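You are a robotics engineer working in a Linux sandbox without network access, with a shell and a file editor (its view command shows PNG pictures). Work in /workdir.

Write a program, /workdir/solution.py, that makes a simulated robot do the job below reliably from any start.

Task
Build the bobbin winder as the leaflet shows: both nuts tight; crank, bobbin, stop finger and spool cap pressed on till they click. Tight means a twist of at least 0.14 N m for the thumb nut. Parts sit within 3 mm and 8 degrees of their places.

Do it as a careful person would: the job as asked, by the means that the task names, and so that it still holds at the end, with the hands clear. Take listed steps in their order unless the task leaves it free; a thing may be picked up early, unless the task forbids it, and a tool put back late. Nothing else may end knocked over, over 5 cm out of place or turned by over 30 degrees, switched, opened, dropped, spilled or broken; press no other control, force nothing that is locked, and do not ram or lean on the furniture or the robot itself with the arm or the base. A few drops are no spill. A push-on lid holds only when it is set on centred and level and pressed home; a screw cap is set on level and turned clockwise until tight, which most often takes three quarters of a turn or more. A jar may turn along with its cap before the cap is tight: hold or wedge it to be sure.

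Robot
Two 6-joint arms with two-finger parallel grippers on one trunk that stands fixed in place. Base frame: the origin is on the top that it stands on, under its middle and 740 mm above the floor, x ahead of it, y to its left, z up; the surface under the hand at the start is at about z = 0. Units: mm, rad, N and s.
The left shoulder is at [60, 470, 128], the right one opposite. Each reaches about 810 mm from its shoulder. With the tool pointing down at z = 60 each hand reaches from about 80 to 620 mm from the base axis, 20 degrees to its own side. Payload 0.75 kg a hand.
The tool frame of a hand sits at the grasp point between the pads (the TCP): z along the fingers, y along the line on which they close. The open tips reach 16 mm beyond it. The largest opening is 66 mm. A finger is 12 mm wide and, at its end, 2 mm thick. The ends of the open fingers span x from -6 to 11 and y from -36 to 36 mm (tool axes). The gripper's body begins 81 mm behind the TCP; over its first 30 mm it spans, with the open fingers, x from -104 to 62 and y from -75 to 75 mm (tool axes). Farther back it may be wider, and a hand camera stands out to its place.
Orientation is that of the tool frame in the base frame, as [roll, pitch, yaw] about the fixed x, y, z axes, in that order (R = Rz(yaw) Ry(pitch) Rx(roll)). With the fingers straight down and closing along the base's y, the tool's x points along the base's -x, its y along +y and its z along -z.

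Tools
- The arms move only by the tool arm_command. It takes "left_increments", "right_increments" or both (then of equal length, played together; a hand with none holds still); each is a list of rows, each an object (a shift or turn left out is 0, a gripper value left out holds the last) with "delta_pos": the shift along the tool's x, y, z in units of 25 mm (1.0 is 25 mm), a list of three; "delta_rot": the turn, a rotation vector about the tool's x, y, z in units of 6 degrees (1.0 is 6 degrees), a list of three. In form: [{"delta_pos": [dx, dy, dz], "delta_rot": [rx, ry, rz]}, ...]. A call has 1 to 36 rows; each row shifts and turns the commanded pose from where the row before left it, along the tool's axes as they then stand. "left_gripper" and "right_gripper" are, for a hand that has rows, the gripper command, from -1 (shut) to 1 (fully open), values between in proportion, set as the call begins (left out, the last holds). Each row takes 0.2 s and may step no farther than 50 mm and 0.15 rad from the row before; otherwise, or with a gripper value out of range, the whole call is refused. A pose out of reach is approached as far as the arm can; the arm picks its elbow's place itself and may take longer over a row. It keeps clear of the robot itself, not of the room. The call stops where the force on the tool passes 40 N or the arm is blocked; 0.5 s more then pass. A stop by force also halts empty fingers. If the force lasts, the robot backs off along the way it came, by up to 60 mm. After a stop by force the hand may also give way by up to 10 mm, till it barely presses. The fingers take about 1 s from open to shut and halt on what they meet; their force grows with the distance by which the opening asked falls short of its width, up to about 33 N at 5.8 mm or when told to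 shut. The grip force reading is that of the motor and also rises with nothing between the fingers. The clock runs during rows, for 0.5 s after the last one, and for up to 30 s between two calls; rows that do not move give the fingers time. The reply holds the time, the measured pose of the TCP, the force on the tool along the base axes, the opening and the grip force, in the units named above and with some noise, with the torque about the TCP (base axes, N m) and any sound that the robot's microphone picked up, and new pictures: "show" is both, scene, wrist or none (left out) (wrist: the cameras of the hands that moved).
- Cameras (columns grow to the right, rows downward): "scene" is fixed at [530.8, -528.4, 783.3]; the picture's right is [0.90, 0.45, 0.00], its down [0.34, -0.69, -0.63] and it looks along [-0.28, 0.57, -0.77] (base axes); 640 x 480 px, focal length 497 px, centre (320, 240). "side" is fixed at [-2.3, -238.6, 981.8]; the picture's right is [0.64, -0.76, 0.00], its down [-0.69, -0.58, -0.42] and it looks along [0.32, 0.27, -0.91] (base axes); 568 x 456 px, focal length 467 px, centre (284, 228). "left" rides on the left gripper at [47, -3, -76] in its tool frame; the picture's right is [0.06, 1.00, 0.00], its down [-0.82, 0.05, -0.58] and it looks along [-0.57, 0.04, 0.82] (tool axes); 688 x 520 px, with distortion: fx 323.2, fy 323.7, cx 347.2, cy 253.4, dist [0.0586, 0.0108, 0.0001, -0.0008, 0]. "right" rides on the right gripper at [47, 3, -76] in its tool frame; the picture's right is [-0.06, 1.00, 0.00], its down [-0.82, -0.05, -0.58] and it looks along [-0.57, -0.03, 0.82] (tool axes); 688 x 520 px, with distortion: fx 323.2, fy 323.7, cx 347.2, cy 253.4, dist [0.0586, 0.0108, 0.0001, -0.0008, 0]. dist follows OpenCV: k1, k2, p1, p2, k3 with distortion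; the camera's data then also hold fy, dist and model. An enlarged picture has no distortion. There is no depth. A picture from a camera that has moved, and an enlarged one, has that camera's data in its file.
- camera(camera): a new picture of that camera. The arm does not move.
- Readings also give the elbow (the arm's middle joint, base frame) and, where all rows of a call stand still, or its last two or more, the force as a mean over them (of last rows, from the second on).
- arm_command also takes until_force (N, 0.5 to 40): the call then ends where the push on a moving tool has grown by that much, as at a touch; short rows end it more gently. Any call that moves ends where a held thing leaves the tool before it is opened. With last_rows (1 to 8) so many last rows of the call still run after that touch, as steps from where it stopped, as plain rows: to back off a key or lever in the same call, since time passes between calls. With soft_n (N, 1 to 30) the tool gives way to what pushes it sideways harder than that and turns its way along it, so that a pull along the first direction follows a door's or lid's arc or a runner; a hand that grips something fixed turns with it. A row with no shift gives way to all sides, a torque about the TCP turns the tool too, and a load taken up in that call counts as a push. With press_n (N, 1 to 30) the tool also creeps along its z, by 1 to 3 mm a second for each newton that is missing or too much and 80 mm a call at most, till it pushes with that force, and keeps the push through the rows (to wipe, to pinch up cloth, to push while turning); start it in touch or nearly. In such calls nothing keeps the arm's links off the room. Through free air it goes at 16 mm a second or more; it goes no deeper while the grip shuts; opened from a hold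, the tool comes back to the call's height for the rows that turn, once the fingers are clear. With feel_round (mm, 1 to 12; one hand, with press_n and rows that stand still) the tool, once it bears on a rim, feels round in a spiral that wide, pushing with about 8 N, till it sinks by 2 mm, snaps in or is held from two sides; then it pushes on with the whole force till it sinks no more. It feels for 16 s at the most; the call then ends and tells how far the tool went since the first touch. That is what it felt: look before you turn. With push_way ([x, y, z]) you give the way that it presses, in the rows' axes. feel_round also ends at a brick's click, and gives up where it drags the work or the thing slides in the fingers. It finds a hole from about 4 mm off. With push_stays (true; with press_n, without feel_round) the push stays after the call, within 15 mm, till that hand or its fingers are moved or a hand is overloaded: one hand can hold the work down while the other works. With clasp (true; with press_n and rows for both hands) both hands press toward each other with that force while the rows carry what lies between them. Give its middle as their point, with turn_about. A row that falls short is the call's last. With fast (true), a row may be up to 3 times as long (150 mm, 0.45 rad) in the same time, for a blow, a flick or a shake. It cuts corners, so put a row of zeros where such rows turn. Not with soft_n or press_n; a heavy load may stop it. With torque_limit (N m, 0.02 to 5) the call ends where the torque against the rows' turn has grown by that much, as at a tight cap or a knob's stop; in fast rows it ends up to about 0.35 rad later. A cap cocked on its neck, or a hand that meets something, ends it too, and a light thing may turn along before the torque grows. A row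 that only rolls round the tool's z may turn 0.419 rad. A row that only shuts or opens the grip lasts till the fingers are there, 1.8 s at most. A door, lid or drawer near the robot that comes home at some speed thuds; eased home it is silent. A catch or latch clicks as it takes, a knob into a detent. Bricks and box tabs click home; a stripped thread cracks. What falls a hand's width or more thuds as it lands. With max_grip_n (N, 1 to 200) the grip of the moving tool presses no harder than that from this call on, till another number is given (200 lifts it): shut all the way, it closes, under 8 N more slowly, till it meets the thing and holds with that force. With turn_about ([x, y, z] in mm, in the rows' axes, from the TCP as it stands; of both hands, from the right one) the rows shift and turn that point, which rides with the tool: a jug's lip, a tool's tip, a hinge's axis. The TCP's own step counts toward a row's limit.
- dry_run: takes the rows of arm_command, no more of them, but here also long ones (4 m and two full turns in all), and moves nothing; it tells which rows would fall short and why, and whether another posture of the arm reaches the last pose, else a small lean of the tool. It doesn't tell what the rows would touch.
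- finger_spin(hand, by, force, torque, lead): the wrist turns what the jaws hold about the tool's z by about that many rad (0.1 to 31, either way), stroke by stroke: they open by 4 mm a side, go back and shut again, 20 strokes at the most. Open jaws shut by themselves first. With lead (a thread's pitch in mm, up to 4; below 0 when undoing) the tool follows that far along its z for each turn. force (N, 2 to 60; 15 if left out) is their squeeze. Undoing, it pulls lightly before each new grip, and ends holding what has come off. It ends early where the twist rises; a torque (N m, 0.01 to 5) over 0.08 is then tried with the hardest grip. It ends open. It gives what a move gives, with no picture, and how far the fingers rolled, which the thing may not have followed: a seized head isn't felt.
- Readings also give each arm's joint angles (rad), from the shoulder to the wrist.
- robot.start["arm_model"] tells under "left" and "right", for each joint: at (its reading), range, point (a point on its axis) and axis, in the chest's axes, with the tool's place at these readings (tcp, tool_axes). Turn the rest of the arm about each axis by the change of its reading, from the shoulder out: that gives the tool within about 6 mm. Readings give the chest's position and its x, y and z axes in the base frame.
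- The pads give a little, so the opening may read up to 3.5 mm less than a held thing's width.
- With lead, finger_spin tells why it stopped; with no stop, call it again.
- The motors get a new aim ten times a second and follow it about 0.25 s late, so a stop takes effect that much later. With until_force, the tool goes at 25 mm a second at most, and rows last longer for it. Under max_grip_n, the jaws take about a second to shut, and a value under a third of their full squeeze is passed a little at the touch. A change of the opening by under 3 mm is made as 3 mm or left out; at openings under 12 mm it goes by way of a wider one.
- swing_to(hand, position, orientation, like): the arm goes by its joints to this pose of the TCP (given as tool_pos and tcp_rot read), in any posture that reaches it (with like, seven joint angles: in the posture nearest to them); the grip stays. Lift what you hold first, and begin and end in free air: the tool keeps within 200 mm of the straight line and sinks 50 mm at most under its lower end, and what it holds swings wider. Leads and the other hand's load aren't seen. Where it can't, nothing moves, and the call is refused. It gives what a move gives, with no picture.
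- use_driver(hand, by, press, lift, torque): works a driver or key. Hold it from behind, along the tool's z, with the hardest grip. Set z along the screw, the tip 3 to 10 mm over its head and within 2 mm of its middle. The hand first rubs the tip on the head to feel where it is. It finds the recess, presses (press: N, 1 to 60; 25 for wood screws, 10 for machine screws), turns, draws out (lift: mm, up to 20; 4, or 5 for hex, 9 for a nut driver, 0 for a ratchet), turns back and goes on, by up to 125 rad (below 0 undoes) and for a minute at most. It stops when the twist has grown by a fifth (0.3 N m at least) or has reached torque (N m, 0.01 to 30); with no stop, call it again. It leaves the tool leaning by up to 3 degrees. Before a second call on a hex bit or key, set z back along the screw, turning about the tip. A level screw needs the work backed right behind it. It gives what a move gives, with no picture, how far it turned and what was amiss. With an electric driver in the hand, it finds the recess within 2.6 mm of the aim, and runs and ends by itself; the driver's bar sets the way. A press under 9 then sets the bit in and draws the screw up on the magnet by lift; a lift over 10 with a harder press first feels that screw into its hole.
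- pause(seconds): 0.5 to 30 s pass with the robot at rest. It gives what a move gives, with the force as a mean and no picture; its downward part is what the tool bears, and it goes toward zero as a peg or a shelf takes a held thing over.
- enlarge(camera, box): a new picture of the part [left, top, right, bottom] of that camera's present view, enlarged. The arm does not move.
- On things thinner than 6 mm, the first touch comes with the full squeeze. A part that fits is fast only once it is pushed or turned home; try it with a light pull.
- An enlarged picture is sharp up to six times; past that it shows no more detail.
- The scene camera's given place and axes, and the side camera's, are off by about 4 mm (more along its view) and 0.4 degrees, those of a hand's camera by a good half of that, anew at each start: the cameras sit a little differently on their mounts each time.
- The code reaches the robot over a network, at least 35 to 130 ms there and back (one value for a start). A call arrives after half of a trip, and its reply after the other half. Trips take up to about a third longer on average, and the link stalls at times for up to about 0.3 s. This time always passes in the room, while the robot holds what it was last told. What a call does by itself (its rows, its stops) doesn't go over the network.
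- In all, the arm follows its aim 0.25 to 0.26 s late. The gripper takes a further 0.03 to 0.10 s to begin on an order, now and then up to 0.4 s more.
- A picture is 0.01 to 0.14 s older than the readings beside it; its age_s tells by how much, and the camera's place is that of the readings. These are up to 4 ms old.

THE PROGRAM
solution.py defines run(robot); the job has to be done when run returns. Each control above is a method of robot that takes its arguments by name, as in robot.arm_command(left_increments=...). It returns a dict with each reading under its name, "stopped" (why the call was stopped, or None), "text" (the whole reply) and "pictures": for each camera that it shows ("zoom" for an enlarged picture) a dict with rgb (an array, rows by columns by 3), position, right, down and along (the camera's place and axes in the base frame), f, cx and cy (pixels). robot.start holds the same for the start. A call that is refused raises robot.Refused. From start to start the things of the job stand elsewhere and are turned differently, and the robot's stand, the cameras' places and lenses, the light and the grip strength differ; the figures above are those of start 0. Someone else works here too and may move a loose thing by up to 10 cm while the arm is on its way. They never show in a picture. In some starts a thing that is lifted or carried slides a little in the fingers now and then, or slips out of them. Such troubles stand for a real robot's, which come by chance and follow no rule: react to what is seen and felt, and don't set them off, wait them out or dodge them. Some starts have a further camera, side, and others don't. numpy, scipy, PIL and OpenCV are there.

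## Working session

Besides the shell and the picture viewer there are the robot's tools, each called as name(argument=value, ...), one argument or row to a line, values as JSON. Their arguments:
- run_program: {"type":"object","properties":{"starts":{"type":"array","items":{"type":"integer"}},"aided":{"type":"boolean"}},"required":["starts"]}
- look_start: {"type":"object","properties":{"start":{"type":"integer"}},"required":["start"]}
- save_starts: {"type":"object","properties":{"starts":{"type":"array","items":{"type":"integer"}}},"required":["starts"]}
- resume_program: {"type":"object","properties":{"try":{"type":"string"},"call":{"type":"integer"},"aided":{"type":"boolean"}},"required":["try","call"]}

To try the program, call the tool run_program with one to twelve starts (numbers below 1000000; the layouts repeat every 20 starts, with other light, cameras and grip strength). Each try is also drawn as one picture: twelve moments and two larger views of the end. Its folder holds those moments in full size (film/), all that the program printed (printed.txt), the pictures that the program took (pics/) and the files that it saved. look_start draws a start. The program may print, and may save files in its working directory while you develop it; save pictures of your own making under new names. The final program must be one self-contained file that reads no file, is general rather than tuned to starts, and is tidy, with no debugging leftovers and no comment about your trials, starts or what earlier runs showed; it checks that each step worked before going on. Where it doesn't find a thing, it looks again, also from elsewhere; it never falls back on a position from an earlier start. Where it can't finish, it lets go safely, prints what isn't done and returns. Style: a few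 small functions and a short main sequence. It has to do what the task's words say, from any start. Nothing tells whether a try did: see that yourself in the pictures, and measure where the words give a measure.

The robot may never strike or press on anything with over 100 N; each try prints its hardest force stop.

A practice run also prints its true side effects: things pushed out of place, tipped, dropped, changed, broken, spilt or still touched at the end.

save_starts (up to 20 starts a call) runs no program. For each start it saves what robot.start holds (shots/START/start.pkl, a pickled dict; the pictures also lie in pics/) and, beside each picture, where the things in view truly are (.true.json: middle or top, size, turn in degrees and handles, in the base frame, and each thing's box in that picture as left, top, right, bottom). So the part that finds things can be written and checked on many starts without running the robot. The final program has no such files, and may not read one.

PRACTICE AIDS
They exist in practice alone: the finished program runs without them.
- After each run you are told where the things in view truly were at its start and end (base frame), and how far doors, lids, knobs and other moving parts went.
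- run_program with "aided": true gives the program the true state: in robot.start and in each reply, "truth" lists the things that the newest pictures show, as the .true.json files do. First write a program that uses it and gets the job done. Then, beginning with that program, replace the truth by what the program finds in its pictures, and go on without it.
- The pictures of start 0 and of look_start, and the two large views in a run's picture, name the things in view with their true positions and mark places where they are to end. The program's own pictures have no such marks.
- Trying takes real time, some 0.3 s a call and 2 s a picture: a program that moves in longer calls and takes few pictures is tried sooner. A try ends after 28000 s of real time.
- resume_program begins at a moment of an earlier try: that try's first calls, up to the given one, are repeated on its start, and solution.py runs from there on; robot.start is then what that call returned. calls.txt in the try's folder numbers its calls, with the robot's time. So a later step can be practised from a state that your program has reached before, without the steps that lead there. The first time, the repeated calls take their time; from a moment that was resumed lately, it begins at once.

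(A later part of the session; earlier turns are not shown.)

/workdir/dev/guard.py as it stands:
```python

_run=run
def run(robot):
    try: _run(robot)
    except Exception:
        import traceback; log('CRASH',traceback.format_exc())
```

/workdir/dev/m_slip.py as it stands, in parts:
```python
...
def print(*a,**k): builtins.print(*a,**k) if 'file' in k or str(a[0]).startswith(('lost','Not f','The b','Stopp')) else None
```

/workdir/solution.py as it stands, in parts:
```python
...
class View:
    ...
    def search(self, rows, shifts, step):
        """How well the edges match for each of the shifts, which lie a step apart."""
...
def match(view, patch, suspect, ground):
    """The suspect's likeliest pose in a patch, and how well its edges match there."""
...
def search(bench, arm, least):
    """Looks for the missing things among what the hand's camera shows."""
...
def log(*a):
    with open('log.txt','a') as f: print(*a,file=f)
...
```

```bash
cd /workdir; cat dev/t_held2.py; cat src/50_arm.py; cat dev/ed.py
```

```text
exec(open('dev/lib.py').read())
import re
P={p.name:p for p in kit()}
def old(part,view,T,hand):
    axes=hand[:3,:3]; pinch=apply(hand,TIP-(0,0,5)); edges=lambda view,T:view.edges(part.shape,T,0.4)
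    T=best_match([view],edges,spun(part,T),1.5*(part.shape in(CRANK,STOP)),0.5)[0]
    swings=[nudged(T,np.r_[0,0,0,turn*axes[:,1]],pinch) for turn in np.linspace(-0.64,0.64,17)]
    free=np.kron(np.eye(2),axes)@leeway((1,0.5,0.7),1.5 if part.yaws else (0.5,1.5,0))
    kept,slid=(fit_edges([view],edges,g,free,(1,0.5,0.25,0.12),pinch) for g in (T,best_match([view],edges,swings,7,0.6,axes.T[::2])[0]))
    return slid if slid.share>kept.share+0.04 and slid.count>0.95*kept.count else kept
def new(part,view,T,hand):
    axes=hand[:3,:3]; pinch=apply(hand,TIP-(0,0,5)); edges=lambda view,T:view.edges(part.shape,T,0.4)
    rolled=lambda T:best_match([view],edges,spun(part,T),1.5*(part.shape in(CRANK,STOP)),0.5)[0]
    free=np.kron(np.eye(2),axes)@leeway((1,0.5,0.7),1.5 if part.yaws else (0.5,1.5,0))
    kept=fit_edges([view],edges,rolled(T),free,(1,0.5,0.25,0.12),pinch)
    swings=[nudged(at,np.r_[0,0,0,turn*axes[:,1]],pinch) for at in (T,kept.T) for turn in np.linspace(-0.64,0.64,17)]
    slid=fit_edges([view],edges,rolled(best_match([view],edges,swings,7,0.6,axes.T[::2])[0]),free,(1,0.5,0.25,0.12),pinch)
    return slid if slid.share>kept.share+0.04 and slid.count>0.95*kept.count else kept
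def hold(part,T,hand):
    knob=part.shape is CRANK and norm(apply(T,(33.1,0,19))-apply(hand,TIP))<norm(apply(T,(0,0,7))-apply(hand,TIP))
    part.hold=Hold((33.1,0,19) if knob else (0,0,part.pinch),0,())
if __name__=='__main__':
  tiles=[]
  for d,n in (('051_start108',840),('063_start158',778),('057_start114',333)):
    L=[l for l in open(f'runs/{d}/log.txt') if l.startswith('  held')]; j=[int(l.split()[1]) for l in L].index(n)
    g=np.array(re.search(r'\[(.*?)\]',L[j]).group(1).split(),float)/DEG
    tag,name,view,F,k=[r for r in recs(f'runs/{d}/rec.pkl') if r[0]=='held'][j]
    part=P[name]; hand=k['hand']; T=hand@nudged(inv(hand)@F,-g); hold(part,T,hand)
    a,b=old(part,view,T,hand),new(part,view,T,hand)
    print(d,a.share,b.share,gap(inv(hand)@b.T,inv(hand)@T)*DEG)
    tiles.append(overlay(view,[view.edges(part.shape,X,.8) for X in (T,b.T)]))
  sheet(tiles,3,420)

# ------------------------------------------------------------------ the arms

JOINTS = [0, 1, 3, 4, 5, 6]
STIFFNESS = np.array([43, 265, 227, 10, 37, 10])  # of the joints, in proportion
DOWN = np.diag([-1.0, 1.0, -1.0])
TIP = np.array([2.7, 0.0, 16.2])
# A finger's corners with the hand shut: near and far at the tip, far and near at the root, and
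# outside at the tip.
FINGER = np.array([(7.4, 0, 16.3), (-2, -0.1, 16.1), (-18.3, 4.6, -29), (15.6, 19.1, -21.9),
                   (7.9, 3.1, 15.1)])


class Trouble(Exception):
    """A step did not work, and may be tried again."""


class Failure(Exception):
    """The job cannot be finished."""


def hand_at(tip, yaw, lean=0.0, roll=0.0):
    """The hand's pose with its fingertips at a point. At yaw 0 its camera looks along x; a
    positive lean points the fingers back, a positive roll to the left."""
    turn = Rotation.from_euler("ZXY", (yaw, roll, lean)).as_matrix()
    return pose(tip, turn @ DOWN) @ pose(-TIP)


def fingers(width):
    return [(FINGER + (0, width / 2, 0)) * (1, side, 1) for side in (1, -1)]


def row(T, step):
    """The row of a command that nudges the hand on from T."""
    shift, turn = step.reshape(2, 3) @ T[:3, :3]
    return {"delta_pos": (shift / 25).tolist(), "delta_rot": (turn / np.radians(6)).tolist()}


class Arm:
    """One arm. q holds its true joint angles, aim the angles that the robot was last told, and
    root the step from where the robot reckons the arm to stand to where it does."""

    def __init__(self, robot, side):
        start, model = robot.start, robot.start["arm_model"][side]
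        chest = pose(start["chest position"], np.transpose(start["chest axes"]))
        self.robot, self.side, self.sign = robot, side, 1 if side == "left" else -1
        self.zero, self.limits = np.array(model["at"])[JOINTS], np.array(model["range"])[JOINTS]
        self.points = apply(chest, model["point"])[JOINTS]
        self.axes = unit(np.array(model["axis"])[JOINTS] @ chest[:3, :3].T)
        tool_axes = Rotation.from_matrix(np.transpose(model["tool_axes"])).as_matrix()
        self.tool = chest @ pose(model["tcp"], tool_axes)
        self.shoulder, self.spin = self.points[1], np.sign(self.axes[5] @ self.tool[:3, 2])
        self.offsets, self.trim, self.read = np.zeros(6), np.zeros((2, 6)), self.zero
        self.root, self.clicked, self.adrift = np.eye(4), False, False
        self.note(start)
        self.aim = self.read
        view = View(start["pictures"][side])
        self.given_mount = inv(self.hand) @ view.T
        self.mount = self.find_mount(view)

    def chain(self, q):
        """The hand's pose at these angles, and its step for each joint's turn."""
        T, points, axes = self.root, [], []
        for point, axis, angle in zip(self.points, self.axes, q - self.zero):
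            points.append(apply(T, point))
            axes.append(T[:3, :3] @ axis)
            turn = cv2.Rodrigues(axis * angle)[0]
            T = T @ pose(point - turn @ point, turn)
        T = T @ self.tool
        return T, np.c_[np.cross(axes, T[:3, 3] - points), axes].T

    def solve(self, T, q):
        """The angles near q that bring the hand to T, or as near as they can."""
        lever = np.array([1, 1, 1, 200, 200, 200])
        for _ in range(25):
            now, slope = self.chain(q)
            miss, slope = gap(T, now) * lever, slope * lever[:, None]
            if np.abs(miss).max() < 0.01:
                break
            step = np.linalg.solve(slope.T @ slope + 4 * np.eye(6), slope.T @ miss)
            q = q + step * min(1, 0.4 / np.abs(step).max())
        return q

    def posture(self, T):
        """The elbow-up angles for a pose, or None where it is out of easy reach."""
        was, out = self.tool[:2, 3] - self.shoulder[:2], apply(T, (0, 0, -200))[:2] - self.shoulder[:2]
        swing = wrap(np.arctan2(out[1], out[0]) - np.arctan2(was[1], was[0])) * self.axes[0, 2]
        q = np.array([wrap(self.zero[0] + swing), 0.2, 1.3, 0, 1.6, 0])
        q[5] = wrap(yaw_of(T) - yaw_of(self.chain(q)[0])) * self.axes[5, 2]
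        q = self.solve(T, q)
        q[5] = wrap(q[5])
        free = np.minimum(q - self.limits[:, 0], self.limits[:, 1] - q).min() > 0.1
        easy = q[1] > -0.6 and q[2] > 0.3 and q[4] > 0.3 and abs(q[3]) < 1.5
        return q if free and easy and norm(gap(T, self.chain(q)[0])) < 0.1 else None

    @property
    def q(self):
        return self.read + self.offsets

    @property
    def hand(self):
        return self.chain(self.q)[0]

    @property
    def tips(self):
        return apply(self.hand, TIP)

    @property
    def parked(self):
        return self.hand[1, 3] * self.sign > 350 and self.hand[2, 3] > 150

    def note(self, reply):
        """Takes in the readings of a reply."""
        self.reply, self.width = reply, reply[f"{self.side}_width"]
        self.force = np.array(reply[f"{self.side}_ft_force"])
        self.twist = reply[f"{self.side}_ft_torque"][2]
        self.clicked |= any(sound in reply.get("text", "") for sound in ("snap", "click"))
        turn = Rotation.from_euler("xyz", reply[f"{self.side}_tcp_rot"]).as_matrix()
        self.read = self.solve(self.root @ pose(reply[f"{self.side}_tool_pos"], turn),
                               np.array(reply[f"{self.side}_joint angles"])[JOINTS])
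        if "out of reach" in reply.get("text", ""):
            self.aim, self.adrift = self.read - self.lag(self.q, 0), True
            log('   SHORT', self.robot.n, [l for l in reply['text'].split('\n') if 'out of reach' in l])  #dev
        if reply.get("stopped"):
            self.aim = self.read

    def sync(self):
        """Tells the robot afresh, in free air, where the hand is to be."""
        aim = self.read - self.lag(self.q, 0)
        T = inv(self.root) @ self.chain(aim)[0]
        self.note(self.robot.swing_to(
            hand=self.side, position=T[:3, 3].tolist(), like=np.insert(aim, 2, 0).tolist(),
            orientation=Rotation.from_matrix(T[:3, :3]).as_euler("xyz").tolist()))
        self.aim, self.adrift = aim, False

    def lag(self, q, way):
        """How far friction and weight keep each joint from its aim as it moves up or down."""
        reach = norm(apply(self.chain(q)[0], (0, 0, -100))[:2] - self.shoulder[:2])
        rising, falling = self.trim + 1e-3 * np.array([[-3, 2, -2, -3.5, -3, -3.5],
                                                       [3, 0.08 * reach, 12, 3.5, 4, 3.5]])
        return (rising + falling) / 2 + way * (rising - falling) / 2

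    def follow(self, path, free=True, **options):
        """Drives the joints along a path, each led by its lag. Long free moves teach the lag."""
        aims, last, way, run = [], self.q, np.zeros(6), np.zeros(6)
        for q in path:
            step = np.where(np.abs(q - last) > 1e-3, q - last, 0)
            run = np.where(step * way < 0, 0, run) + np.abs(step)
            way, last = np.where(step, np.sign(step), way), last + step
            for to in [q] if aims else [self.q, q]:
                aims.append(np.where(way, to - self.offsets - self.lag(to, way), self.aim))
        self.send(aims, **options)
        if free and self.adrift:
            self.sync()
        elif free:
            miss = np.clip(self.q - path[-1], -0.01, 0.01) * (run > 0.015)
            self.trim += miss * (0.25 + 0.15 * np.array([way, -way]))

    def rest(self, **options):
        """Eases the shoulder and the elbow, so that the hand stays where it is."""
        eased = self.read - self.lag(self.q, 0)
        self.send([np.r_[self.aim[0], eased[1:3], self.aim[3:]]], **options)

    def hover(self, T, point, height, tolerance):
        """Comes to rest at a height from which the shoulder alone brings a point of the hand to
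        its place at T. The joints stick and slip, so each is run up anew till it stops right."""
        q = self.solve(T, self.q)
        arc = np.eye(6)[1] / self.chain(q)[1][2, 1]
        self.follow([q + arc * (height + above) for above in (8, 8, 5, 2, 0)])
        self.rest()
        runs, tried = np.array([0.011, 0, 0, 0, 0.024, 0.014]), np.zeros(6, bool)
        for _ in range(12):
            hand, slope = self.chain(self.q)
            slope[:3] += np.cross(slope[3:].T, hand[:3, :3] @ point).T
            slope = slope[[0, 1, 2, 5]] * [[1], [1], [1], [50]] * [1, 1, 0, 0, 1, 1]
            miss = np.r_[apply(T, point) - apply(hand, point), 50 * gap(T, hand)[5]]
            step = np.linalg.solve(slope.T @ slope + np.diag([400, 400, 1, 1, 900, 100]), slope.T @ miss)
            step *= min(1, 0.03 / max(np.abs(step).max(), 1e-9))
            off = (norm(slope * step, axis=0) > tolerance) & (runs > 0)
            VERBOSE and log('      hover z %.1f' % (hand[2, 3] - T[2, 3]), (norm(slope, axis=0) * step)[[0, 4, 5]])  #dev
            if not off.any():
                return
            aim = np.where(tried, self.aim + 0.6 * step, self.read + step - self.lag(self.q, 1))
            aim, tried = np.where(off, aim, self.aim), tried | off
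            self.send([aim - share * runs * off for share in (1, 1, 0.5, 0.2, 0)])

    def sink(self, z, slack=0.8, firmest=5):
        """Lowers the hand by the shoulder alone to a height, and tells whether it got there.
        Where something holds it up, its aim goes at most firmest mm beyond it."""
        arc = np.eye(6)[1] / self.chain(self.q)[1][2, 1]
        beyond = 0
        while self.hand[2, 3] > z + slack and beyond < firmest:
            was = self.hand[2, 3]
            step = min(was - z + beyond, firmest + 3 - 1.5 * min(beyond, 2))
            start = np.where(arc, self.read - self.lag(self.q, 1), self.aim)
            self.send([start - arc * step * share for share in (0.2, 0.5, 0.8, 1, 1)])
            beyond = max(step - (was - self.hand[2, 3]), beyond + 0.5 * (was - self.hand[2, 3] < 0.5))
            VERBOSE and log('      sink left %.1f beyond %.1f' % (self.hand[2, 3] - z, beyond), self.force)  #dev
        return self.hand[2, 3] <= z + slack

    def press(self, force):
        """Pushes straight down, ever harder, till it hears a click or pushes with that force."""
        slope = self.chain(self.q)[1]
        rise = slope[2] + np.cross(slope[3:].T, self.tips - self.hand[:3, 3])[:, 2]
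        way = rise / STIFFNESS / (rise @ (rise / STIFFNESS))
        for _ in range(10):
            step = np.clip((force - self.force[2]) / 3.5, 1.5, 9)
            self.send([self.aim - way * step * share for share in (0.3, 0.6, 1, 1, 1)], may_stop=True)
            log('      press z %.1f' % apply(self.hand, TIP)[2], self.force, (self.read - self.aim) * 1e3, self.width)  #dev
            if self.clicked or self.reply["stopped"] or self.force[2] > force:
                return

    def send(self, aims, may_stop=False, **options):
        """Sends the aims as rows, in as many calls as they need."""
        rows, last = [], self.chain(self.aim)[0]
        for T in (self.chain(aim)[0] for aim in aims):
            step = gap(T, last)
            count = int(max(norm(step[:3]) / 48, norm(step[3:]) / 0.145)) + 1
            for _ in range(count):
                rows.append(row(last, step / count))
                last = nudged(last, step / count)
        self.aim = aims[-1]
        for first in range(0, len(rows), 36):
            self.note(self.robot.arm_command(
                **{f"{self.side}_increments": rows[first:first + 36]}, **options))
            if self.reply["stopped"] and not may_stop:
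                raise Trouble(self.reply["stopped"])

    def admits(self, T):
        """Whether the robot lets the hand come to T, and a little nearer to its own shoulder."""
        inward = (self.shoulder - T[:3, 3]) * (1, 1, 0)
        if norm(inward) > 260:
            return True
        q = self.solve(pose(6 * unit(inward)) @ T, self.posture(T)) - self.offsets
        poses = [self.chain(self.aim + share * (q - self.aim))[0] for share in np.linspace(0, 1, 5)]
        rows = [row(a, gap(b, a)) for a, b in zip(poses, poses[1:])]
        return "body" not in self.robot.dry_run(**{f"{self.side}_increments": rows})["text"]

    def line(self, q, T, pace=30):
        """Angles that take the hand from q straight to T."""
        start, end = self.chain(q)[0], self.posture(T)
        if end is None:
            end = self.solve(T, q)
            if norm(gap(T, self.chain(end)[0])) > 2 or np.abs(end - q).max() > 0.6:
                raise Trouble("out of reach")
        count = int(max(norm(T[:3, 3] - start[:3, 3]) / pace, np.abs(end - q).max() / 0.12)) + 1
        path = [q]
        for share in np.arange(1, count + 1) / count:
            turn = self.chain(q + share * (end - q))[0][:3, :3]
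            path.append(self.solve(pose(start[:3, 3] + share * (T - start)[:3, 3], turn), path[-1]))
        return path[1:]

    def go(self, *poses, pace=30, **options):
        path = [self.q]
        for T in poses:
            path += self.line(path[-1], T, pace)
        self.follow(path[1:], **options)

    def rise(self, height, pace=6):
        """Lifts the hand straight up, as far as the arm allows."""
        path = [self.q]
        for share in np.linspace(0, 1, int(abs(height) / pace) + 2)[1:]:
            q = self.solve(lifted(self.hand, share * height), path[-1])
            path.append(q if q[1] > -0.9 and q[2] > 0.15 else path[-1])
        self.follow(path[1:], free=False)

    def grip(self, width, force=200):
        self.send([self.aim], max_grip_n=force, **{f"{self.side}_gripper": width / 33 - 1})

    @property
    def wrist(self):
        """How far the wrist is turned clockwise, as the hand sees it."""
        return self.spin * self.q[5]

    def roll(self, angle, pace=0.4, **options):
        """Turns the wrist alone, and tells whether it was stopped."""
        count = int(abs(angle) / pace) + 1
        rows = [{"delta_rot": [0, 0, angle / count / np.radians(6)]}] * count
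        self.aim = self.aim + np.eye(6)[5] * self.spin * angle
        self.note(self.robot.arm_command(**{f"{self.side}_increments": rows}, **options))
        return bool(self.reply["stopped"])

    def find_mount(self, view):
        """The camera's true pose in the hand, from where it sees the fingers."""
        view.T = self.given_mount
        rows = np.vstack([segment(corners[a], corners[b], 1.5)[1:-1]
                          for corners in fingers(self.width) for a, b in ((0, 1), (1, 2), (4, 3))])
        fit = fit_edges([view], lambda _, T: moved(T, rows), np.eye(4), leeway(4, 0.2),
                        (4, 3, 2, 1, 0.5, 0.3), view.eye)
        return inv(fit.T) @ view.T

    def view(self, picture):
        """A picture of this hand's camera, blind where the fingers are."""
        view, blind = View(picture), np.zeros(picture["rgb"].shape[:2], np.uint8)
        self.read = self.solve(self.root @ view.T @ inv(self.given_mount), self.read)
        view.T = self.mount
        for (near, far, far_root, root, outer), side in zip(fingers(self.width), (60, -60)):
            corners = [far, near, outer, root, root + (1, side, 0), far_root + (0, side, -25),
                       1.45 * far_root - 0.45 * far]
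            rim = np.linspace(corners, np.roll(corners, -1, 0), 6, axis=1).reshape(-1, 3)
            cv2.fillPoly(blind, [view.pixels(rim).round().astype(np.int32)], 1)
        view.blind = cv2.dilate(blind, np.ones((int(view.f[0] / 130) * 2 + 3,) * 2)) > 0
        view.T = self.hand @ self.mount
        return view

    def look(self):
        self.rest(show="wrist")
        return self.view(self.reply["pictures"][self.side])

    def zoom(self, view, points):
        """An enlarged picture of the part of a wide view that holds these points."""
        pixels = np.clip(view.pixels(points), 0, view.size)
        low, high = pixels.min(0), pixels.max(0)
        size = view.size * np.clip(((high - low + 24) / view.size).max(), 1 / 6, 0.9)
        corner = np.clip((low + high - size) / 2, 0, view.size - size)
        box = np.r_[corner, corner + size].astype(int).tolist()
        return self.view(self.robot.enlarge(camera=self.side, box=box)["pictures"]["zoom"])

    def viewpoint(self, target, distance, *turn):
        """The pose from which the camera has a point in the clear upper part of its picture."""
        T = hand_at((0, 0, 0), *turn)
        return pose(target - apply(T @ self.mount, distance * unit(np.array([0, -0.45, 1])))) @ T
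def sub(f,a,b,n=1):
    f='/workdir/src/'+next(x for x in __import__('os').listdir('/workdir/src') if x.startswith(f)) if '/' not in f else f
    s=open(f).read(); assert s.count(a)==n or n==0,(f,a,s.count(a)); open(f,'w').write(s.replace(a,b))
def between(f,a,b,new):
    f='/workdir/src/'+next(x for x in __import__('os').listdir('/workdir/src') if x.startswith(f))
    s=open(f).read(); i=s.index(a); j=s.index(b,i+1) if b else len(s); open(f,'w').write(s[:i]+new+s[j:])
```

```bash
cd /workdir; cat src/40_parts.py src/55_bench.py; cat dev/m_turn2.py dev/m_none.py dev/show.sh
```

```text
# ------------------------------------------------------------------ the kit, in the base's frame

PLAIN, RED, YELLOW, BLUE, DARK = 1, 2, 4, 8, 16
ROW, DECK = -14.0, 16.0  # of the row of shafts, and the height of the base's top
STUDS, WIND = (-90.0, 52.0), 2.7
TIGHT = 0.18, 0.22  # N m: a nut has to take the first twist twice, or the second once
WHEEL_Y, IDLER_Y, SPINDLE_Y = -45.0, -1.5, 23.9
POST, SOCKET, BOSS = (22.0, 23.9), (32.0, 62.1), (18.0, 95.1)


def peg(y, collar, collar_top, radius, top):
    return Solid([(collar, 16), (collar, collar_top), (radius, collar_top), (radius, top - 1.5),
                  (radius - 1, top)], ROW, y)


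BASE = [Solid([(12.3, 0), (14.3, 2), (14.3, 13.9), (12.2, 16)], 0, 0, 37.6, 110.6),
        *(peg(y, 7, 34.4, 3, 53) for y in STUDS),
        peg(WHEEL_Y, 5.7, 18, 3, 34), peg(IDLER_Y, 5.7, 18, 3, 43), peg(SPINDLE_Y, 4.7, 18, 2, 32),
        Solid([(5, 16), (5, 50), (2.5, 50), (2.5, 57), (1.5, 58)], *POST),
        block(*SOCKET, 7.3, 7.3, 16, 30), block(*SOCKET, 3.45, 3.45, 29.99, 30),
        Solid([(11, 16), (11, 30), (3.25, 30)], *BOSS)]


class Part:
    """A part of the kit. Its frame is at the foot of its hole. It ends at seat, and first meets
    its mate at the height entry. The fingers pinch it at that height, where it is that wide,
    with one of the yaws (any, if it is round). T is where it lies, if that is known, and misses
    are the places where it was gone for in vain. arm is the arm that works on it, and held its
    pose in that hand since it was taken up."""

    def __init__(self, name, shape, paints, seat, entry, pinch, width, yaws=(), force=200, clicks=False):
        self.name, self.shape, self.paints = name, shape, paints
        self.seat, self.entry, self.pinch, self.width = upright(*seat), entry, pinch, width
        self.yaws, self.force, self.clicks = yaws, force, clicks
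        self.points, self.lead = cloud(shape, 4), entry - seat[2]
        self.top = seat[2] + self.points[:, 2].max()
        self.stands_alone = name not in ("thread guide", "spool pin")
        self.T = self.last = self.rest = self.arm = self.hold = self.held = self.plan = None
        self.touched = self.fallen = self.free = self.fitted = False
        self.moves = self.setbacks = 0
        self.misses = []

    def place(self, T):
        self.T = T

    def lose(self, near):
        """It is not where it was. Its rest may have been moved with it, unless that was tried."""
        if self.rest and self.last is not None and norm(near - self.last) < 15:
            self.rest = None
        if self.rest:
            self.rest.place(None)
        self.T, self.last = None, near

    @property
    def face(self):
        """The opening and the height with which the fingertips bear on its top."""
        (_, before), (radius, z) = self.shape[0].profile[-2:]
        return (0, self.top - self.seat[2, 3]) if z > before else (2 * radius + 3, before)

    def lowest(self, T):
        return apply(T, self.points)[:, 2].min()

    def grounded(self, T):
        """T, shifted so that the part rests on the table at the origin."""
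        return pose((*-T[:2, 3], -self.lowest(T))) @ T

    def reversed(self, T):
        """The pose in which it takes the same room as at T, but upside down."""
        return T @ pose((0, 0, self.points[:, 2].max()), (np.pi, 0, 0))

    @property
    def lying(self):
        return int(tilt_of(self.T) > 0.8)


class Rest:
    """A stand for parts, each at a distance x from its middle and a height z."""

    paints, touched, misses = PLAIN | RED | YELLOW | DARK, False, ()

    def __init__(self, name, shape, *loads):
        self.name, self.shape, self.loads, self.T = name, shape, loads, None
        for part, _, _ in loads:
            part.rest = self

    def laden(self):
        return self.shape + [solid for part, x, z in self.loads if part.rest
                             for solid in shifted(part.shape, x, z)]

    def place(self, T):
        self.T = T
        for part, x, z in self.loads:
            if part.rest:
                part.T = T if T is None else T @ pose((x, 0, z))


def middle_of(shape, T):
    return apply(T, cloud(shape)).mean(0)


def missed(thing, place):
    return sum(norm(place - miss) < 20 for miss in thing.misses)


def turned(*profile):
    return [Solid(profile)]


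def holes(z, *places):
    return [Solid([(radius, z - 0.01), (radius, z)], x) for x, radius in places]


ALONG, ACROSS = (0, np.pi), (np.pi / 2, -np.pi / 2)
WHEEL = turned((27, 0), (27, 11.4), (26.5, 11.9), (7, 11.9), (7, 39), (6, 40), (4, 40), (4, 47), (3, 48))
WHEEL += holes(11.95, (0, 21), (0, 23))
HUB = turned((14.6, 0.1), (14.6, 1.6), (14.1, 2.1), (11, 2.1), (11, 12.5), (10, 14), (3.28, 14))
HUB += holes(0.1, (0, 4.2))
TYRE = turned((15.9, 0.2), (15.9, 8.4), (15.3, 9), (12, 9), (11, 8))
SPINDLE = turned((9.05, 0.1), (9.05, 13.8), (4, 13.8), (4, 31.5), (3.5, 32), (2.87, 32), (2.87, 43.8), (1.7, 45))
PLATE = [block(0, 0, 85, 13.9, 0, 8), *holes(8, (71, 3.8), (26, 7.8), (-17.5, 3.8), (-42.9, 4.8), (-71, 3.8))]
NUT = turned((6.8, 0.7), (6.8, 4.8), (10.95, 4.8), (10.95, 12.4), (10.35, 13), (3.3, 13)) + holes(0.7, (0, 3.7))
BOBBIN = turned((10.35, 0.2), (10.35, 1.8), (9.25, 2.6), (9.25, 9.2), (10.35, 10), (10.35, 11.5), (9.85, 12),
                (4.1, 12), (2.85, 10.8))
CRANK = [*turned((8.97, 0.5), (8.97, 11.5), (4.26, 11.5)), block(24, 0, 16, 4.6, 0.8, 6.6),
         Solid([(4, 6.6), (7.1, 12.5), (7.1, 25.5), (4.4, 29)], 33.1)]
STOP = [*turned((7, 0.3), (7, 10.5), (6.5, 11), (2.73, 11)), block(15, 0, 8.7, 2.86, 0.4, 8.6)]
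EYE = [(5.3 + 1.1 * np.sin(angle), -1.1 * np.cos(angle)) for angle in np.arange(12) * np.pi / 6]
GUIDE = [block(0, 0, 3.04, 3.04, 0, 35.5), Solid(EYE, frame=pose((0, 0, 41), (0, -np.pi / 2, 0)))]
PIN = turned((2, 0), (3, 1), (3, 80.5), (2, 82))
FELT = turned((17, 0), (17, 4), (3.6, 4))
SPOOL = turned((15, 0), (15, 2), (14, 2), (14, 50), (15, 50), (15, 52), (4.3, 52), (3.4, 51))
CAP = turned((16, 0.4), (16, 2.5), (9.6, 2.5), (9.6, 11.5), (9.1, 12), (3.25, 12)) + holes(0.4, (0, 3.7))
PIN_REST = [block(0, 0, 75.3, 22, 0, 8), block(0, 0, 7.7, 7.7, 8, 22), Solid([(9, 8), (9, 22)], 52.3),
            Solid([(7, 8), (7, 18), (2.55, 18), (2.55, 26.5)], -52.3)]
PLATE_REST = [block(-55, 0, 6, 25, 0, 12), block(55, 0, 6, 25, 0, 12), block(0, 0, 49, 6, 0, 4)]
# How far some parts can lean and shift on their mates.
PLAY = [(GUIDE, 0.06, 0.8), (PIN, 0.036, 0.8), (TYRE, 0.27, 1.6)]


def kit():
    """The parts in the order of the leaflet."""
    right = -np.pi / 2
    return [Part("drive wheel", WHEEL, RED | PLAIN | YELLOW, (ROW, WHEEL_Y, 18), 34, 27, 14),
            Part("idler hub", HUB, YELLOW, (ROW, IDLER_Y, 18), 43, 12, 22),
            Part("rubber tyre", TYRE, DARK | PLAIN, (ROW, IDLER_Y, 20.6), 32, 7.5, 32, force=4),
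            Part("spindle", SPINDLE, PLAIN, (ROW, SPINDLE_Y, 18), 32, 8, 18),
            Part("bridge plate", PLATE, PLAIN, (ROW, -19, 34.4, right), 58, 4, 28, ALONG),
            *(Part("thumb nut", NUT, YELLOW, (ROW, y, 42.4), 53, 10, 22) for y in STUDS),
            Part("bobbin", BOBBIN, PLAIN | DARK, (ROW, SPINDLE_Y, 50), 63, 5.5, 21, clicks=True),
            Part("crank", CRANK, DARK | PLAIN | RED | YELLOW, (ROW, WHEEL_Y, 58, right), 66, 7, 18, ALONG, clicks=True),
            Part("stop finger", STOP, BLUE, (*POST, 50, np.pi), 58, 7, 14, ALONG, clicks=True),
            Part("thread guide", GUIDE, YELLOW | PLAIN, (*SOCKET, 16, right), 30, 27, 6, ACROSS),
            Part("spool pin", PIN, PLAIN, (*BOSS, 16), 30, 55, 6),
            Part("felt pad", FELT, RED, (*BOSS, 30), 98, 2, 34, force=4),
            Part("thread spool", SPOOL, BLUE | PLAIN | DARK, (*BOSS, 34), 98, 41, 30),
            Part("spool cap", CAP, YELLOW, (*BOSS, 87), 98, 10, 19.2, clicks=True)]

# ------------------------------------------------------------------ keeping clear of things

FIXTURES = [Solid([(51, 0), (51, 48), (47, 48), (47, 65), (34, 65), (34, 85)]), block(0, 0, 28, 28, 0, 105),
            *(Solid([(28, 0), (28, z + 20)], 24 - 0.3 * z) for z in range(100, 520, 20)),
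            *(Solid([(108, 0), (108, 22), (72, 22), (72, 90), (45, 90), (45, 500)], 60, y)
              for y in (470, -470))]
LEAFLET = [block(89 + z / 4, 0, 89 - z / 4, 212, 0, z + 14) for z in range(0, 266, 14)]
# Layers of the gripper's body: back, front, half width, place along the tool, points across.
BODY = [(42, 68, 14, -64, 4), (-28, 40, 75, -78, 12), (-28, 40, 75, -108, 3), (-110, -28, 26, -95, 10),
        (-110, 38, 26, -138, 3), (-38, 38, 38, -180, 2), (-38, 38, 38, -230, 2)]
CELL, GRID_FROM, GRID_SIZE = 2, np.array([-300, -800]), (600, 800)


def hand_cloud(width):
    """Points on the fingers and on the underside of the gripper's body."""
    z = np.r_[16:-22:-3, -22:-81:-8]
    far, near, inner, outer = (np.interp(-z, (-16, 22, 48), ends) for ends in
                               ((-2, -16, -30), (8, 16, 33), (0, 4, 5), (3, 19, 26)))
    finger = np.vstack([np.c_[x, y + width / 2, z] for x in np.linspace(far, near, 4) for y in (inner, outer)])
    body = [(x, y, z) for back, front, half, z, count in BODY
            for x in np.linspace(back, front, count) for y in np.linspace(-half, half, 2 * count)]
    return np.vstack([finger, finger * (1, -1, 1), body])


class Relief:
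    """How high things stand on the table, each widened by a margin, which may be negative."""

    def __init__(self, things, margin):
        patches = []
        for shape, T in things:
            for solid in shape:
                for span in zip(solid.profile, solid.profile[1:]):
                    points = apply(T, cloud([solid._replace(profile=span)], 4 + 30 * (solid.hx > 30)))
                    cells = ((points[:, 1::-1] - GRID_FROM[::-1]) / CELL).round().astype(np.int32)
                    patches.append((points[:, 2].max(), cv2.convexHull(cells)))
        grid = np.zeros(GRID_SIZE, np.float32)
        for top, hull in sorted(patches, key=lambda patch: patch[0]):
            cv2.fillConvexPoly(grid, hull, float(top))
        disc = cv2.getStructuringElement(cv2.MORPH_ELLIPSE, (2 * int(abs(margin) / CELL) + 1,) * 2)
        self.grid = (cv2.erode if margin < 0 else cv2.dilate)(grid, disc)

    def depth(self, points):
        """How far the points would have to rise to be clear."""
        cells = np.clip(((points[:, :2] - GRID_FROM) / CELL).round(), 0, np.subtract(GRID_SIZE, 1))
        return (self.grid[tuple(cells.astype(int).T)] - points[:, 2]).max()


def within_reach(arm, T):
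    """T, shifted toward or away from the shoulder where the arm could not get there."""
    wrist = apply(T, (0, 0, -200)) - arm.shoulder
    out = norm(wrist[:2])
    limits = min(0.95 * wrist[2], 260), np.sqrt(max(598 ** 2 - wrist[2] ** 2, 0))
    return pose(np.r_[wrist[:2] * (np.clip(out, *limits) / out - 1), 0]) @ T


def route(arm, stops, relief, points, headroom):
    """Poses along straight lines through the stops, raised over what stands in the way."""
    path = [arm.q]
    for T in stops:
        path += arm.line(path[-1], T, 12)
    poses = [arm.chain(q)[0] for q in path]
    level = np.array([T[2, 3] for T in poses])
    need = level + [max(relief.depth(apply(T, points)) + headroom, 0) for T in poses]
    need = np.where(need > level, need, 0)
    need = np.maximum(level, np.maximum(need, np.maximum(np.r_[need[1:], 0], np.r_[0, need[:-1]])))
    need = np.minimum(np.maximum.accumulate(need), np.maximum.accumulate(need[::-1])[::-1])
    return path, [pose((0, 0, rise)) @ T for T, rise in zip(poses, need - level)], need.max()


def best_route(arm, T, things, points):
    """The lowest route to T, straight or by the middle of the arm's side, with all the margin it can have."""
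    vias = [pose((250, 230 * arm.sign, 76), turn[:3, :3]) for turn in (arm.hand, T)]
    vias = [via for via in vias if arm.posture(via) is not None]
    for margin in (12, 6, 0):
        relief = Relief(things, margin)
        ways = [route(arm, [T], relief, points, 14)]
        if ways[0][2] > max(T[2, 3], arm.hand[2, 3], 190) + 10:
            ways += [route(arm, [via, T], relief, points, 14) for via in vias]
        seeds, poses, top = min(ways, key=lambda way: way[2])
        if top < max(T[2, 3] + 50, arm.hand[2, 3] + 50, 300):
            return seeds, poses
    raise Trouble("no way there")


def travel(arm, T, things, load=np.zeros((0, 3)), **options):
    """Takes the hand to T, over or round the things. load holds points in the hand's frame."""
    seeds, poses = best_route(arm, T, things, np.vstack([hand_cloud(arm.width), load]))
    poses = [arm.hand] + [within_reach(arm, raised) for raised in poses] + [T]
    seeds = [seeds[0]] + seeds + [seeds[-1]]
    steps = [gap(b, a) for a, b in zip(poses, poses[1:])]
    clock = np.r_[0, np.cumsum([max(norm(s[:3]) / 25, norm(s[3:]) / 0.12, 1e-6) for s in steps])]
    path = []
    for tick in np.linspace(0, clock[-1], int(clock[-1]) + 2)[1:]:
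        k = min(np.searchsorted(clock, tick), len(steps)) - 1
        share = (tick - clock[k]) / (clock[k + 1] - clock[k])
        path.append(arm.solve(nudged(poses[k], share * steps[k]), seeds[k]))
    arm.follow(path, **options)
def build(bench):
    part=bench.parts[9]; arm=bench.arms[0]; part.fitted=False; part.arm=arm; part.hold=Hold((0,0,7),14,ALONG)
    arm.sync()
    for force in (15,15):
        seat,step,match=sight_seated(bench,arm,part); print('swing %.1f z %.1f'%(step[5]*57.3,step[2]),'base',bench.base[:2,3],yaw_of(bench.base)*57.3)
        turn_back(arm,part,lifted(seat,max(step[2],0)),step[5]); print('twist',arm.twist)
        back_off(arm,part,opening(part.width)); arm.sync()
    seat,step,match=sight_seated(bench,arm,part); print('swing %.1f z %.1f'%(step[5]*57.3,step[2]),'base',bench.base[:2,3],yaw_of(bench.base)*57.3)
    part.arm=None; part.fitted=True
#!/bin/bash
# run from-call to-call
awk -v a=$2 -v b=$3 '{for(i=1;i<=NF;i++) if($i ~ /^[0-9]+$/ && $1!="found" && $1!="CHECKPOINT" && $1!="grasp"){n=$i+0;break}} n>=a && n<=b' runs/$1/log.txt | grep -v "dry\|^   call\|^  base\|CHECKP" | sed 's/(array(//;s/score //;s/share //;s/the fingers //;s/  */ /g' | cut -c1-${4:-115}
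```

```bash
cd /workdir; cp /tmp/solution_066.py solution.py; cp /tmp/solution_066.py dev/solution_066.bak; cat /tmp/s6.py; ls runs | tail -30; python3 - <<'E'
import glob,re,collections
import numpy as np
S=collections.defaultdict(list)
for f in sorted(glob.glob('runs/0[56]*/log.txt')):
    name=None
    for l in open(f):
        if l.startswith('PLAN'):
            name=re.match(r'PLAN (.*?) (left|right)',l).group(1)
        m=re.search(r'^  held.*share ([\d.]+) ([\d.]+)',l)
        if m and name: S[name].append((max(float(m.group(1)),float(m.group(2))),f.split('/')[1],l.split()[1]))
for k,v in S.items():
    v.sort(); print(k,len(v),v[:5], np.median([x[0] for x in v]))
E
```

```text
import glob,re,numpy as np
np.set_printoptions(precision=1,suppress=True,linewidth=200)
R=[]
for f in sorted(glob.glob('runs/0[4-6]*/log.txt')):
    if int(f[5:8])<47 or f[5:8] in('059','064'): continue
    tr={}
    for l in open(f.replace('log','trace')):
        m=re.findall(r'\[([^\]]*)\]',l)
        if len(m)>=4:
            try: tr[int(l.split()[0])]=[np.array(eval(x)) for x in m[-4:]]+[l]
            except: pass
    name='?'; prev=None; pr=[]; snap=None
    for l in open(f):
        m=re.search(r'PLAN (\w+( \w+)?) (left|right)',l)
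        if m: name=m.group(1); prev=None
        if name!='stop finger': continue
        m=re.search(r'press z (\S+) \[(.*?)\]',l)
        if m: pr.append((float(m.group(1)),*np.array(m.group(2).split(),float)))
        m=re.search(r'call (\d+).*snap',l)
        if m: snap=int(m.group(1))
        m=re.search(r'inspect (\d+) \[(.*)\] score',l)
        if m:
            v=np.array(m.group(2).split(),float)
            if prev is not None and pr and snap:
                a=snap-len(pr); P=np.array([tr[k][0] for k in range(a,snap+1)]); Q=np.array([tr[k][1] for k in range(a,snap+1)])
                R.append((abs(v[5]-prev[5]),f[5:-8],prev[2],len(pr),pr[0][3],pr[-1][3],np.linalg.norm((P[1]-P[0])[:2]),np.linalg.norm((P[-1]-P[1])[:2]),P[0,2]-P[-1,2],np.linalg.norm(pr[-1][1:3])))
            prev=v; pr=[]; snap=None
R.sort(reverse=True)
print('twist run z0 steps F1 Fend drift1 driftrest dz Flat')
for r in R[:12]: print('%.1f'%r[0],r[1],np.array(r[2:]))
A=np.array([(r[0],*r[2:]) for r in R]); print(len(A),'median',np.median(A,0),'p90',np.percentile(A,90,0)); print(np.corrcoef(A.T)[0].round(2).tolist())
064_start203
064_start204
064_start205
064_start206
064_start207
065_start168
065_start169
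065_start170
065_start171
065_start172
065_start173
065_start174
065_start175
065_start176
065_start177
065_start178
065_start179
066_start180
066_start181
066_start182
066_start183
066_start184
066_start185
066_start186
066_start187
066_start188
066_start189
066_start190
066_start191
067_start180
stop finger 117 [(0.62, '064_start206', '2390'), (0.69, '064_start204', '1061'), (0.71, '064_start204', '1170'), (0.71, '064_start204', '1219'), (0.71, '064_start206', '2257')] 0.84
thread guide 164 [(0.45, '064_start200', '1632'), (0.45, '064_start200', '1684'), (0.45, '064_start200', '1708'), (0.46, '064_start200', '1471'), (0.46, '064_start200', '1606')] 0.85
spool pin 112 [(0.67, '064_start204', '1583'), (0.69, '051_start99', '916'), (0.69, '064_start207', '835'), (0.71, '064_start201', '1655'), (0.72, '063_start156', '966')] 0.815
felt pad 88 [(0.7, '051_start103', '1013'), (0.72, '057_start118', '995'), (0.72, '061_start154', '995'), (0.72, '063_start163', '967'), (0.72, '063_start166', '964')] 0.79
thread spool 83 [(0.71, '058_start122', '1089'), (0.73, '063_start157', '1082'), (0.74, '051_start103', '1046'), (0.74, '057_start110', '1033'), (0.74, '057_start111', '1000')] 0.77
spool cap 101 [(0.78, '057_start111', '1043'), (0.78, '058_start114', '1161'), (0.78, '058_start114', '1184'), (0.79, '057_start111', '1053'), (0.79, '061_start154', '1075')] 0.85
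drive wheel 81 [(0.78, '058_start125', '98'), (0.79, '057_start110', '98'), (0.79, '061_start147', '111'), (0.8, '057_start120', '97'), (0.8, '057_start121', '129')] 0.83
idler hub 95 [(0.79, '058_start125', '133'), (0.81, '058_start123', '159'), (0.81, '061_start145', '135'), (0.81, '063_start163', '175'), (0.81, '063_start165', '137')] 0.86
rubber tyre 84 [(0.65, '057_start112', '185'), (0.68, '063_start163', '212'), (0.71, '057_start117', '173'), (0.72, '051_start103', '183'), (0.72, '051_start98', '202')] 0.77
spindle 95 [(0.72, '064_start202', '287'), (0.75, '064_start200', '296'), (0.8, '058_start122', '223'), (0.82, '064_start204', '275'), (0.82, '064_start205', '1198')] 0.86
bridge plate 94 [(0.38, '057_start114', '333'), (0.8, '063_start157', '271'), (0.81, '057_start117', '249'), (0.81, '057_start118', '272'), (0.81, '064_start201', '266')] 0.87
thumb nut 219 [(0.77, '064_start204', '472'), (0.83, '058_start128', '380'), (0.84, '061_start148', '343'), (0.85, '061_start147', '506'), (0.85, '061_start151', '472')] 0.88
bobbin 84 [(0.69, '064_start204', '854'), (0.77, '057_start117', '723'), (0.77, '058_start122', '760'), (0.78, '057_start110', '731'), (0.78, '057_start119', '706')] 0.82
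crank 206 [(0.37, '063_start158', '778'), (0.38, '051_start108', '840'), (0.5, '061_start146', '827'), (0.55, '051_start103', '768'), (0.56, '057_start120', '949')] 0.69
```

```bash
cd /workdir; sed -i "s/    tr={}/    if not __import__('os').path.exists(f.replace('log','trace')): continue\n    tr={}/" /tmp/s6.py; python3 -W ignore /tmp/s6.py; ls runs/066_start184 runs/065_start170
```

```text
twist run z0 steps F1 Fend drift1 driftrest dz Flat
6.0 057_start120 [ 3.5  4.   2.3 20.2  2.1  0.8  3.7 13.1]
3.5 057_start119 [ 2.2  4.   7.2 23.8  0.4  0.4  1.5  7. ]
3.1 058_start126 [ 2.2  3.  12.5 18.1  0.1  0.6  1.7  2. ]
2.8 061_start154 [ 2.2  4.  17.1 29.6  0.3  0.6  2.2  9.8]
2.6 051_start108 [ 1.7  4.  12.2 26.3  0.2  0.9  1.5  8.5]
2.4 048_start82 [ 1.2  4.  12.8 27.9  0.4  0.7  1.9  7.4]
2.4 063_start160 [ 2.7  4.  10.2 24.3  0.5  0.1  3.1  7.2]
2.3 057_start113 [ 1.6  4.   8.  24.1  0.2  0.1  1.3  3.9]
2.2 065_start177 [ 1.3  4.  13.1 26.9  0.1  0.4  1.4  2.8]
2.1 058_start131 [ 1.7  5.   9.5 23.3  0.   0.2  0.8  1.4]
2.0 047_start94 [ 2.4  8.   7.6 23.8  0.5  3.   2.8  4.9]
1.9 058_start124 [ 2.7  3.  11.8 21.1  0.1  0.6  2.1  8.7]
84 median [ 0.8  2.2  4.  10.2 24.   0.2  0.4  1.5  6.9] p90 [ 2.2  3.1  6.  14.5 28.7  0.5  0.7  3.  11.4]
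[1.0, -0.06, -0.09, -0.16, 0.05, 0.44, 0.25, 0.13, -0.02]
runs/065_start170:
0086_seen.jpg
0096_held.jpg
0097_base.jpg
0116_base.jpg
0117_insp.jpg
0124_seen.jpg
0135_held.jpg
0136_base.jpg
0151_base.jpg
0152_insp.jpg
0157_seen.jpg
0168_held.jpg
0169_base.jpg
0169_mate.jpg
0181_base.jpg
0182_insp.jpg
0187_seen.jpg
0197_held.jpg
0198_base.jpg
0210_base.jpg
0211_insp.jpg
0216_seen.jpg
0227_held.jpg
0228_base.jpg
0252_base.jpg
0253_insp.jpg
0260_seen.jpg
0270_held.jpg
0271_base.jpg
0292_base.jpg
0293_insp.jpg
0307_base.jpg
0308_insp.jpg
0323_base.jpg
0324_insp.jpg
0340_base.jpg
0341_insp.jpg
0355_base.jpg
0356_insp.jpg
0371_base.jpg
0372_insp.jpg
0388_base.jpg
0389_insp.jpg
0408_base.jpg
0409_insp.jpg
0431_base.jpg
0432_insp.jpg
0437_seen.jpg
0448_held.jpg
0464_seen.jpg
0475_held.jpg
0476_base.jpg
0501_base.jpg
0502_insp.jpg
0517_base.jpg
0518_insp.jpg
0533_base.jpg
0534_insp.jpg
0549_base.jpg
0550_insp.jpg
0566_base.jpg
0567_insp.jpg
0582_base.jpg
0583_insp.jpg
0598_base.jpg
0599_insp.jpg
0614_base.jpg
0615_insp.jpg
0636_base.jpg
0637_insp.jpg
0642_seen.jpg
0655_held.jpg
0656_base.jpg
0656_mate.jpg
0668_base.jpg
0669_insp.jpg
0682_base.jpg
0683_insp.jpg
0690_seen.jpg
0703_seen.jpg
0716_held.jpg
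0732_seen.jpg
0743_held.jpg
0744_base.jpg
0744_mate.jpg
0768_base.jpg
0769_insp.jpg
0785_base.jpg
0786_insp.jpg
0791_seen.jpg
0802_held.jpg
0803_base.jpg
0822_base.jpg
0823_insp.jpg
0832_base.jpg
0833_insp.jpg
0847_base.jpg
0848_insp.jpg
0853_seen.jpg
0864_held.jpg
0865_base.jpg
0877_base.jpg
0878_insp.jpg
0883_seen.jpg
0894_held.jpg
0895_base.jpg
0911_base.jpg
0912_insp.jpg
0917_seen.jpg
0928_held.jpg
0929_base.jpg
0929_mate.jpg
0943_base.jpg
0944_insp.jpg
0951_seen.jpg
0963_held.jpg
0964_base.jpg
0964_mate.jpg
0983_base.jpg
0984_insp.jpg
0989_seen.jpg
1000_held.jpg
1001_base.jpg
1001_mate.jpg
1015_base.jpg
1016_insp.jpg
1023_base.jpg
1024_insp.jpg
1037_base.jpg
1038_insp.jpg
calls.txt
cp_0.pkl
cp_1.pkl
cp_10.pkl
cp_11.pkl
cp_12.pkl
cp_13.pkl
cp_14.pkl
cp_2.pkl
cp_3.pkl
cp_4.pkl
cp_5.pkl
cp_6.pkl
cp_7.pkl
cp_8.pkl
cp_9.pkl
cp_found.pkl
film.png
log.txt
printed.txt
rec.pkl
solution.py
trace.txt

runs/066_start184:
calls.txt
film
film.png
pics
printed.txt
solution.py
```

```bash
cd /workdir; head -3 runs/066_start187/calls.txt | cut -c1-250; grep -n -i "snap\|click" runs/066_start187/calls.txt | cut -c1-200; cat runs/066_start187/printed.txt; cat dev/hooks.py; cat dev/build.py
```

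```text
1 0.9 s swing_to
2 4.2 s arm_command
3 4.9 s swing_to
The bobbin winder is built.
# dev only: call counting, tracing, checkpoints
import pickle, time, os, sys
np.set_printoptions(precision=2, suppress=True, linewidth=220)
DEG=np.array([1,1,1,57.3,57.3,57.3])
class Counted:
    def __init__(s,robot,n=0): s.__dict__.update(r=robot,n=n,start=robot.start,Refused=robot.Refused,truth={},clock=0); s.keep(robot.start)
    def keep(s,out):
        for t in out.get('truth',[]): s.truth[t['name']]=t
        s.clock=out.get('clock',s.clock)
    def __getattr__(s,k):
        f=getattr(s.r,k)
        def g(**kw):
            s.n+=1; out=f(**kw); s.keep(out)
            if k=='dry_run': log('   dry',s.n,out['text'][:90]); return out
            with open('trace.txt','a') as tf: print(s.n,k,{a:(len(b) if a.endswith('ments') else b) for a,b in kw.items() if a not in('position','orientation','like','box')},*[x for h in('left','right') if h+'_increments' in kw or kw.get('hand')==h for x in(out[h+'_tool_pos'],out[h+'_joint angles'],out[h+'_ft_force'],out[h+'_ft_torque'],out[h+'_width'])],file=tf)
            if out.get('stopped') or k in('finger_spin',) or 'hear' in out.get('text','') or 'sound' in out.get('text',''): log('   call',s.n,k,'|',' / '.join(l for l in out['text'].split('\n') if not l.startswith(('left_','right_','chest'))))
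            return out
        return g
def log(*a):
    with open('log.txt','a') as f: print(*a,file=f)
def overlay(view,rowsets,scale=1,box=None,gamma=.8):
    im=(255*np.clip(view.rgb/190,0,1)**gamma).astype(np.uint8)[...,::-1].copy()
    im[view.blind,0]=np.minimum(im[view.blind,0].astype(int)+40,255)
    for rows,col in zip(rowsets,[(255,0,255),(0,255,255),(255,255,0),(0,0,255)]*9):
        for p in view.pixels(rows[:,:3]): cv2.circle(im,tuple((p*16).astype(int)),11,col,-1,cv2.LINE_AA,4)
    return im
def checkpoint(b,tag,**extra):
    b.extra=extra
    import types; m=sys.modules['devmod']=types.ModuleType('devmod')
    for k,v in list(globals().items()):
        if isinstance(v,type) and v.__module__ in(__name__,'devmod'): v.__module__='devmod'; setattr(m,k,v)
    r=b.robot
    for o in(b,*b.arms): o.robot=None
    for a in b.arms: a.reply={k:v for k,v in a.reply.items() if k!='pictures'}
    pickle.dump((b,r.n),open(f'cp_{tag}.pkl','wb')); log('CHECKPOINT',tag,r.n,'clock',r.clock,time.strftime('%X'),'cpu %.0f'%time.process_time())
    for o in(b,*b.arms): o.robot=r
def restore(robot,path):
    class U(pickle.Unpickler):
        def find_class(s,m,n): return globals()[n] if m=='devmod' else super().find_class(m,n)
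    b,n=U(open(path,'rb')).load(); r=robot; r.n=n
    for o in(b,*b.arms): o.robot=r
    for p,new in zip(b.parts,kit()): p.__dict__.update({k:v for k,v in new.__dict__.items() if k not in('T','fitted','moves','rest','last','arm','held','free','hold','setbacks','plan','touched','floor','misses') or not hasattr(p,k)})
    for x,sh in zip(b.rests,(PLATE_REST,PIN_REST)): x.shape=sh
    for a in b.arms: a.spin=np.sign(a.axes[5]@a.tool[:3,2]); a.adrift=False
    return b
def save(name,view,rowsets): cv2.imwrite(f'{name}.jpg',overlay(view,rowsets))
def rec(tag,name,view,T,**k):
    d=dict(view.__dict__); d['rgb']=cv2.imencode('.png',np.clip(d['rgb']*.8,0,255).astype(np.uint8))[1]; d['blind']=np.packbits(d['blind']); d['grains']={}
    pickle.dump((tag,name,d,T,k),open('rec.pkl','ab'))
def truth_pose(t):
    c=np.array(t['centre']); T=upright(c[0],c[1],t['foot_top_z'][0],np.radians(t['yaw']))
    if t['name']=='stop finger': T=T@upright(0,8.5,0,-np.pi/2)
    if t['name']=='crank': T=upright(*c[:2],0,np.radians(t['yaw']))@(pose((-15.5,14.5,9),(np.pi/2,0,0)) if t['tilt']>45 else pose((-15.5,0,0)))
    return T
JL=[]; SIGHTS=[]
VERBOSE=0
def resumed(robot):
    log('START',time.strftime('%X'))
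    path=open('/workdir/dev/resume.txt').read().strip()
    return restore(robot,path) if path and robot.start['clock']>0 else None
"""python3 dev/build.py [devmain.py ...]: concatenates src (+ hooks + dev mains) into solution.py; lines ending in #dev are dropped from the final build"""
import glob,sys,re
s=''.join(open(f).read() for f in sorted(glob.glob('/workdir/src/*.py')))
if sys.argv[1:]: s+='\n'+open('/workdir/dev/hooks.py').read()+''.join('\n'+open(f).read() for f in sys.argv[1:])+open('/workdir/dev/guard.py').read()
else: s=re.sub(r'.*#dev\n','',s)
compile(s,'solution.py','exec'); open('/workdir/solution.py','w').write(s); print(len(s.split('\n')),'lines')
```

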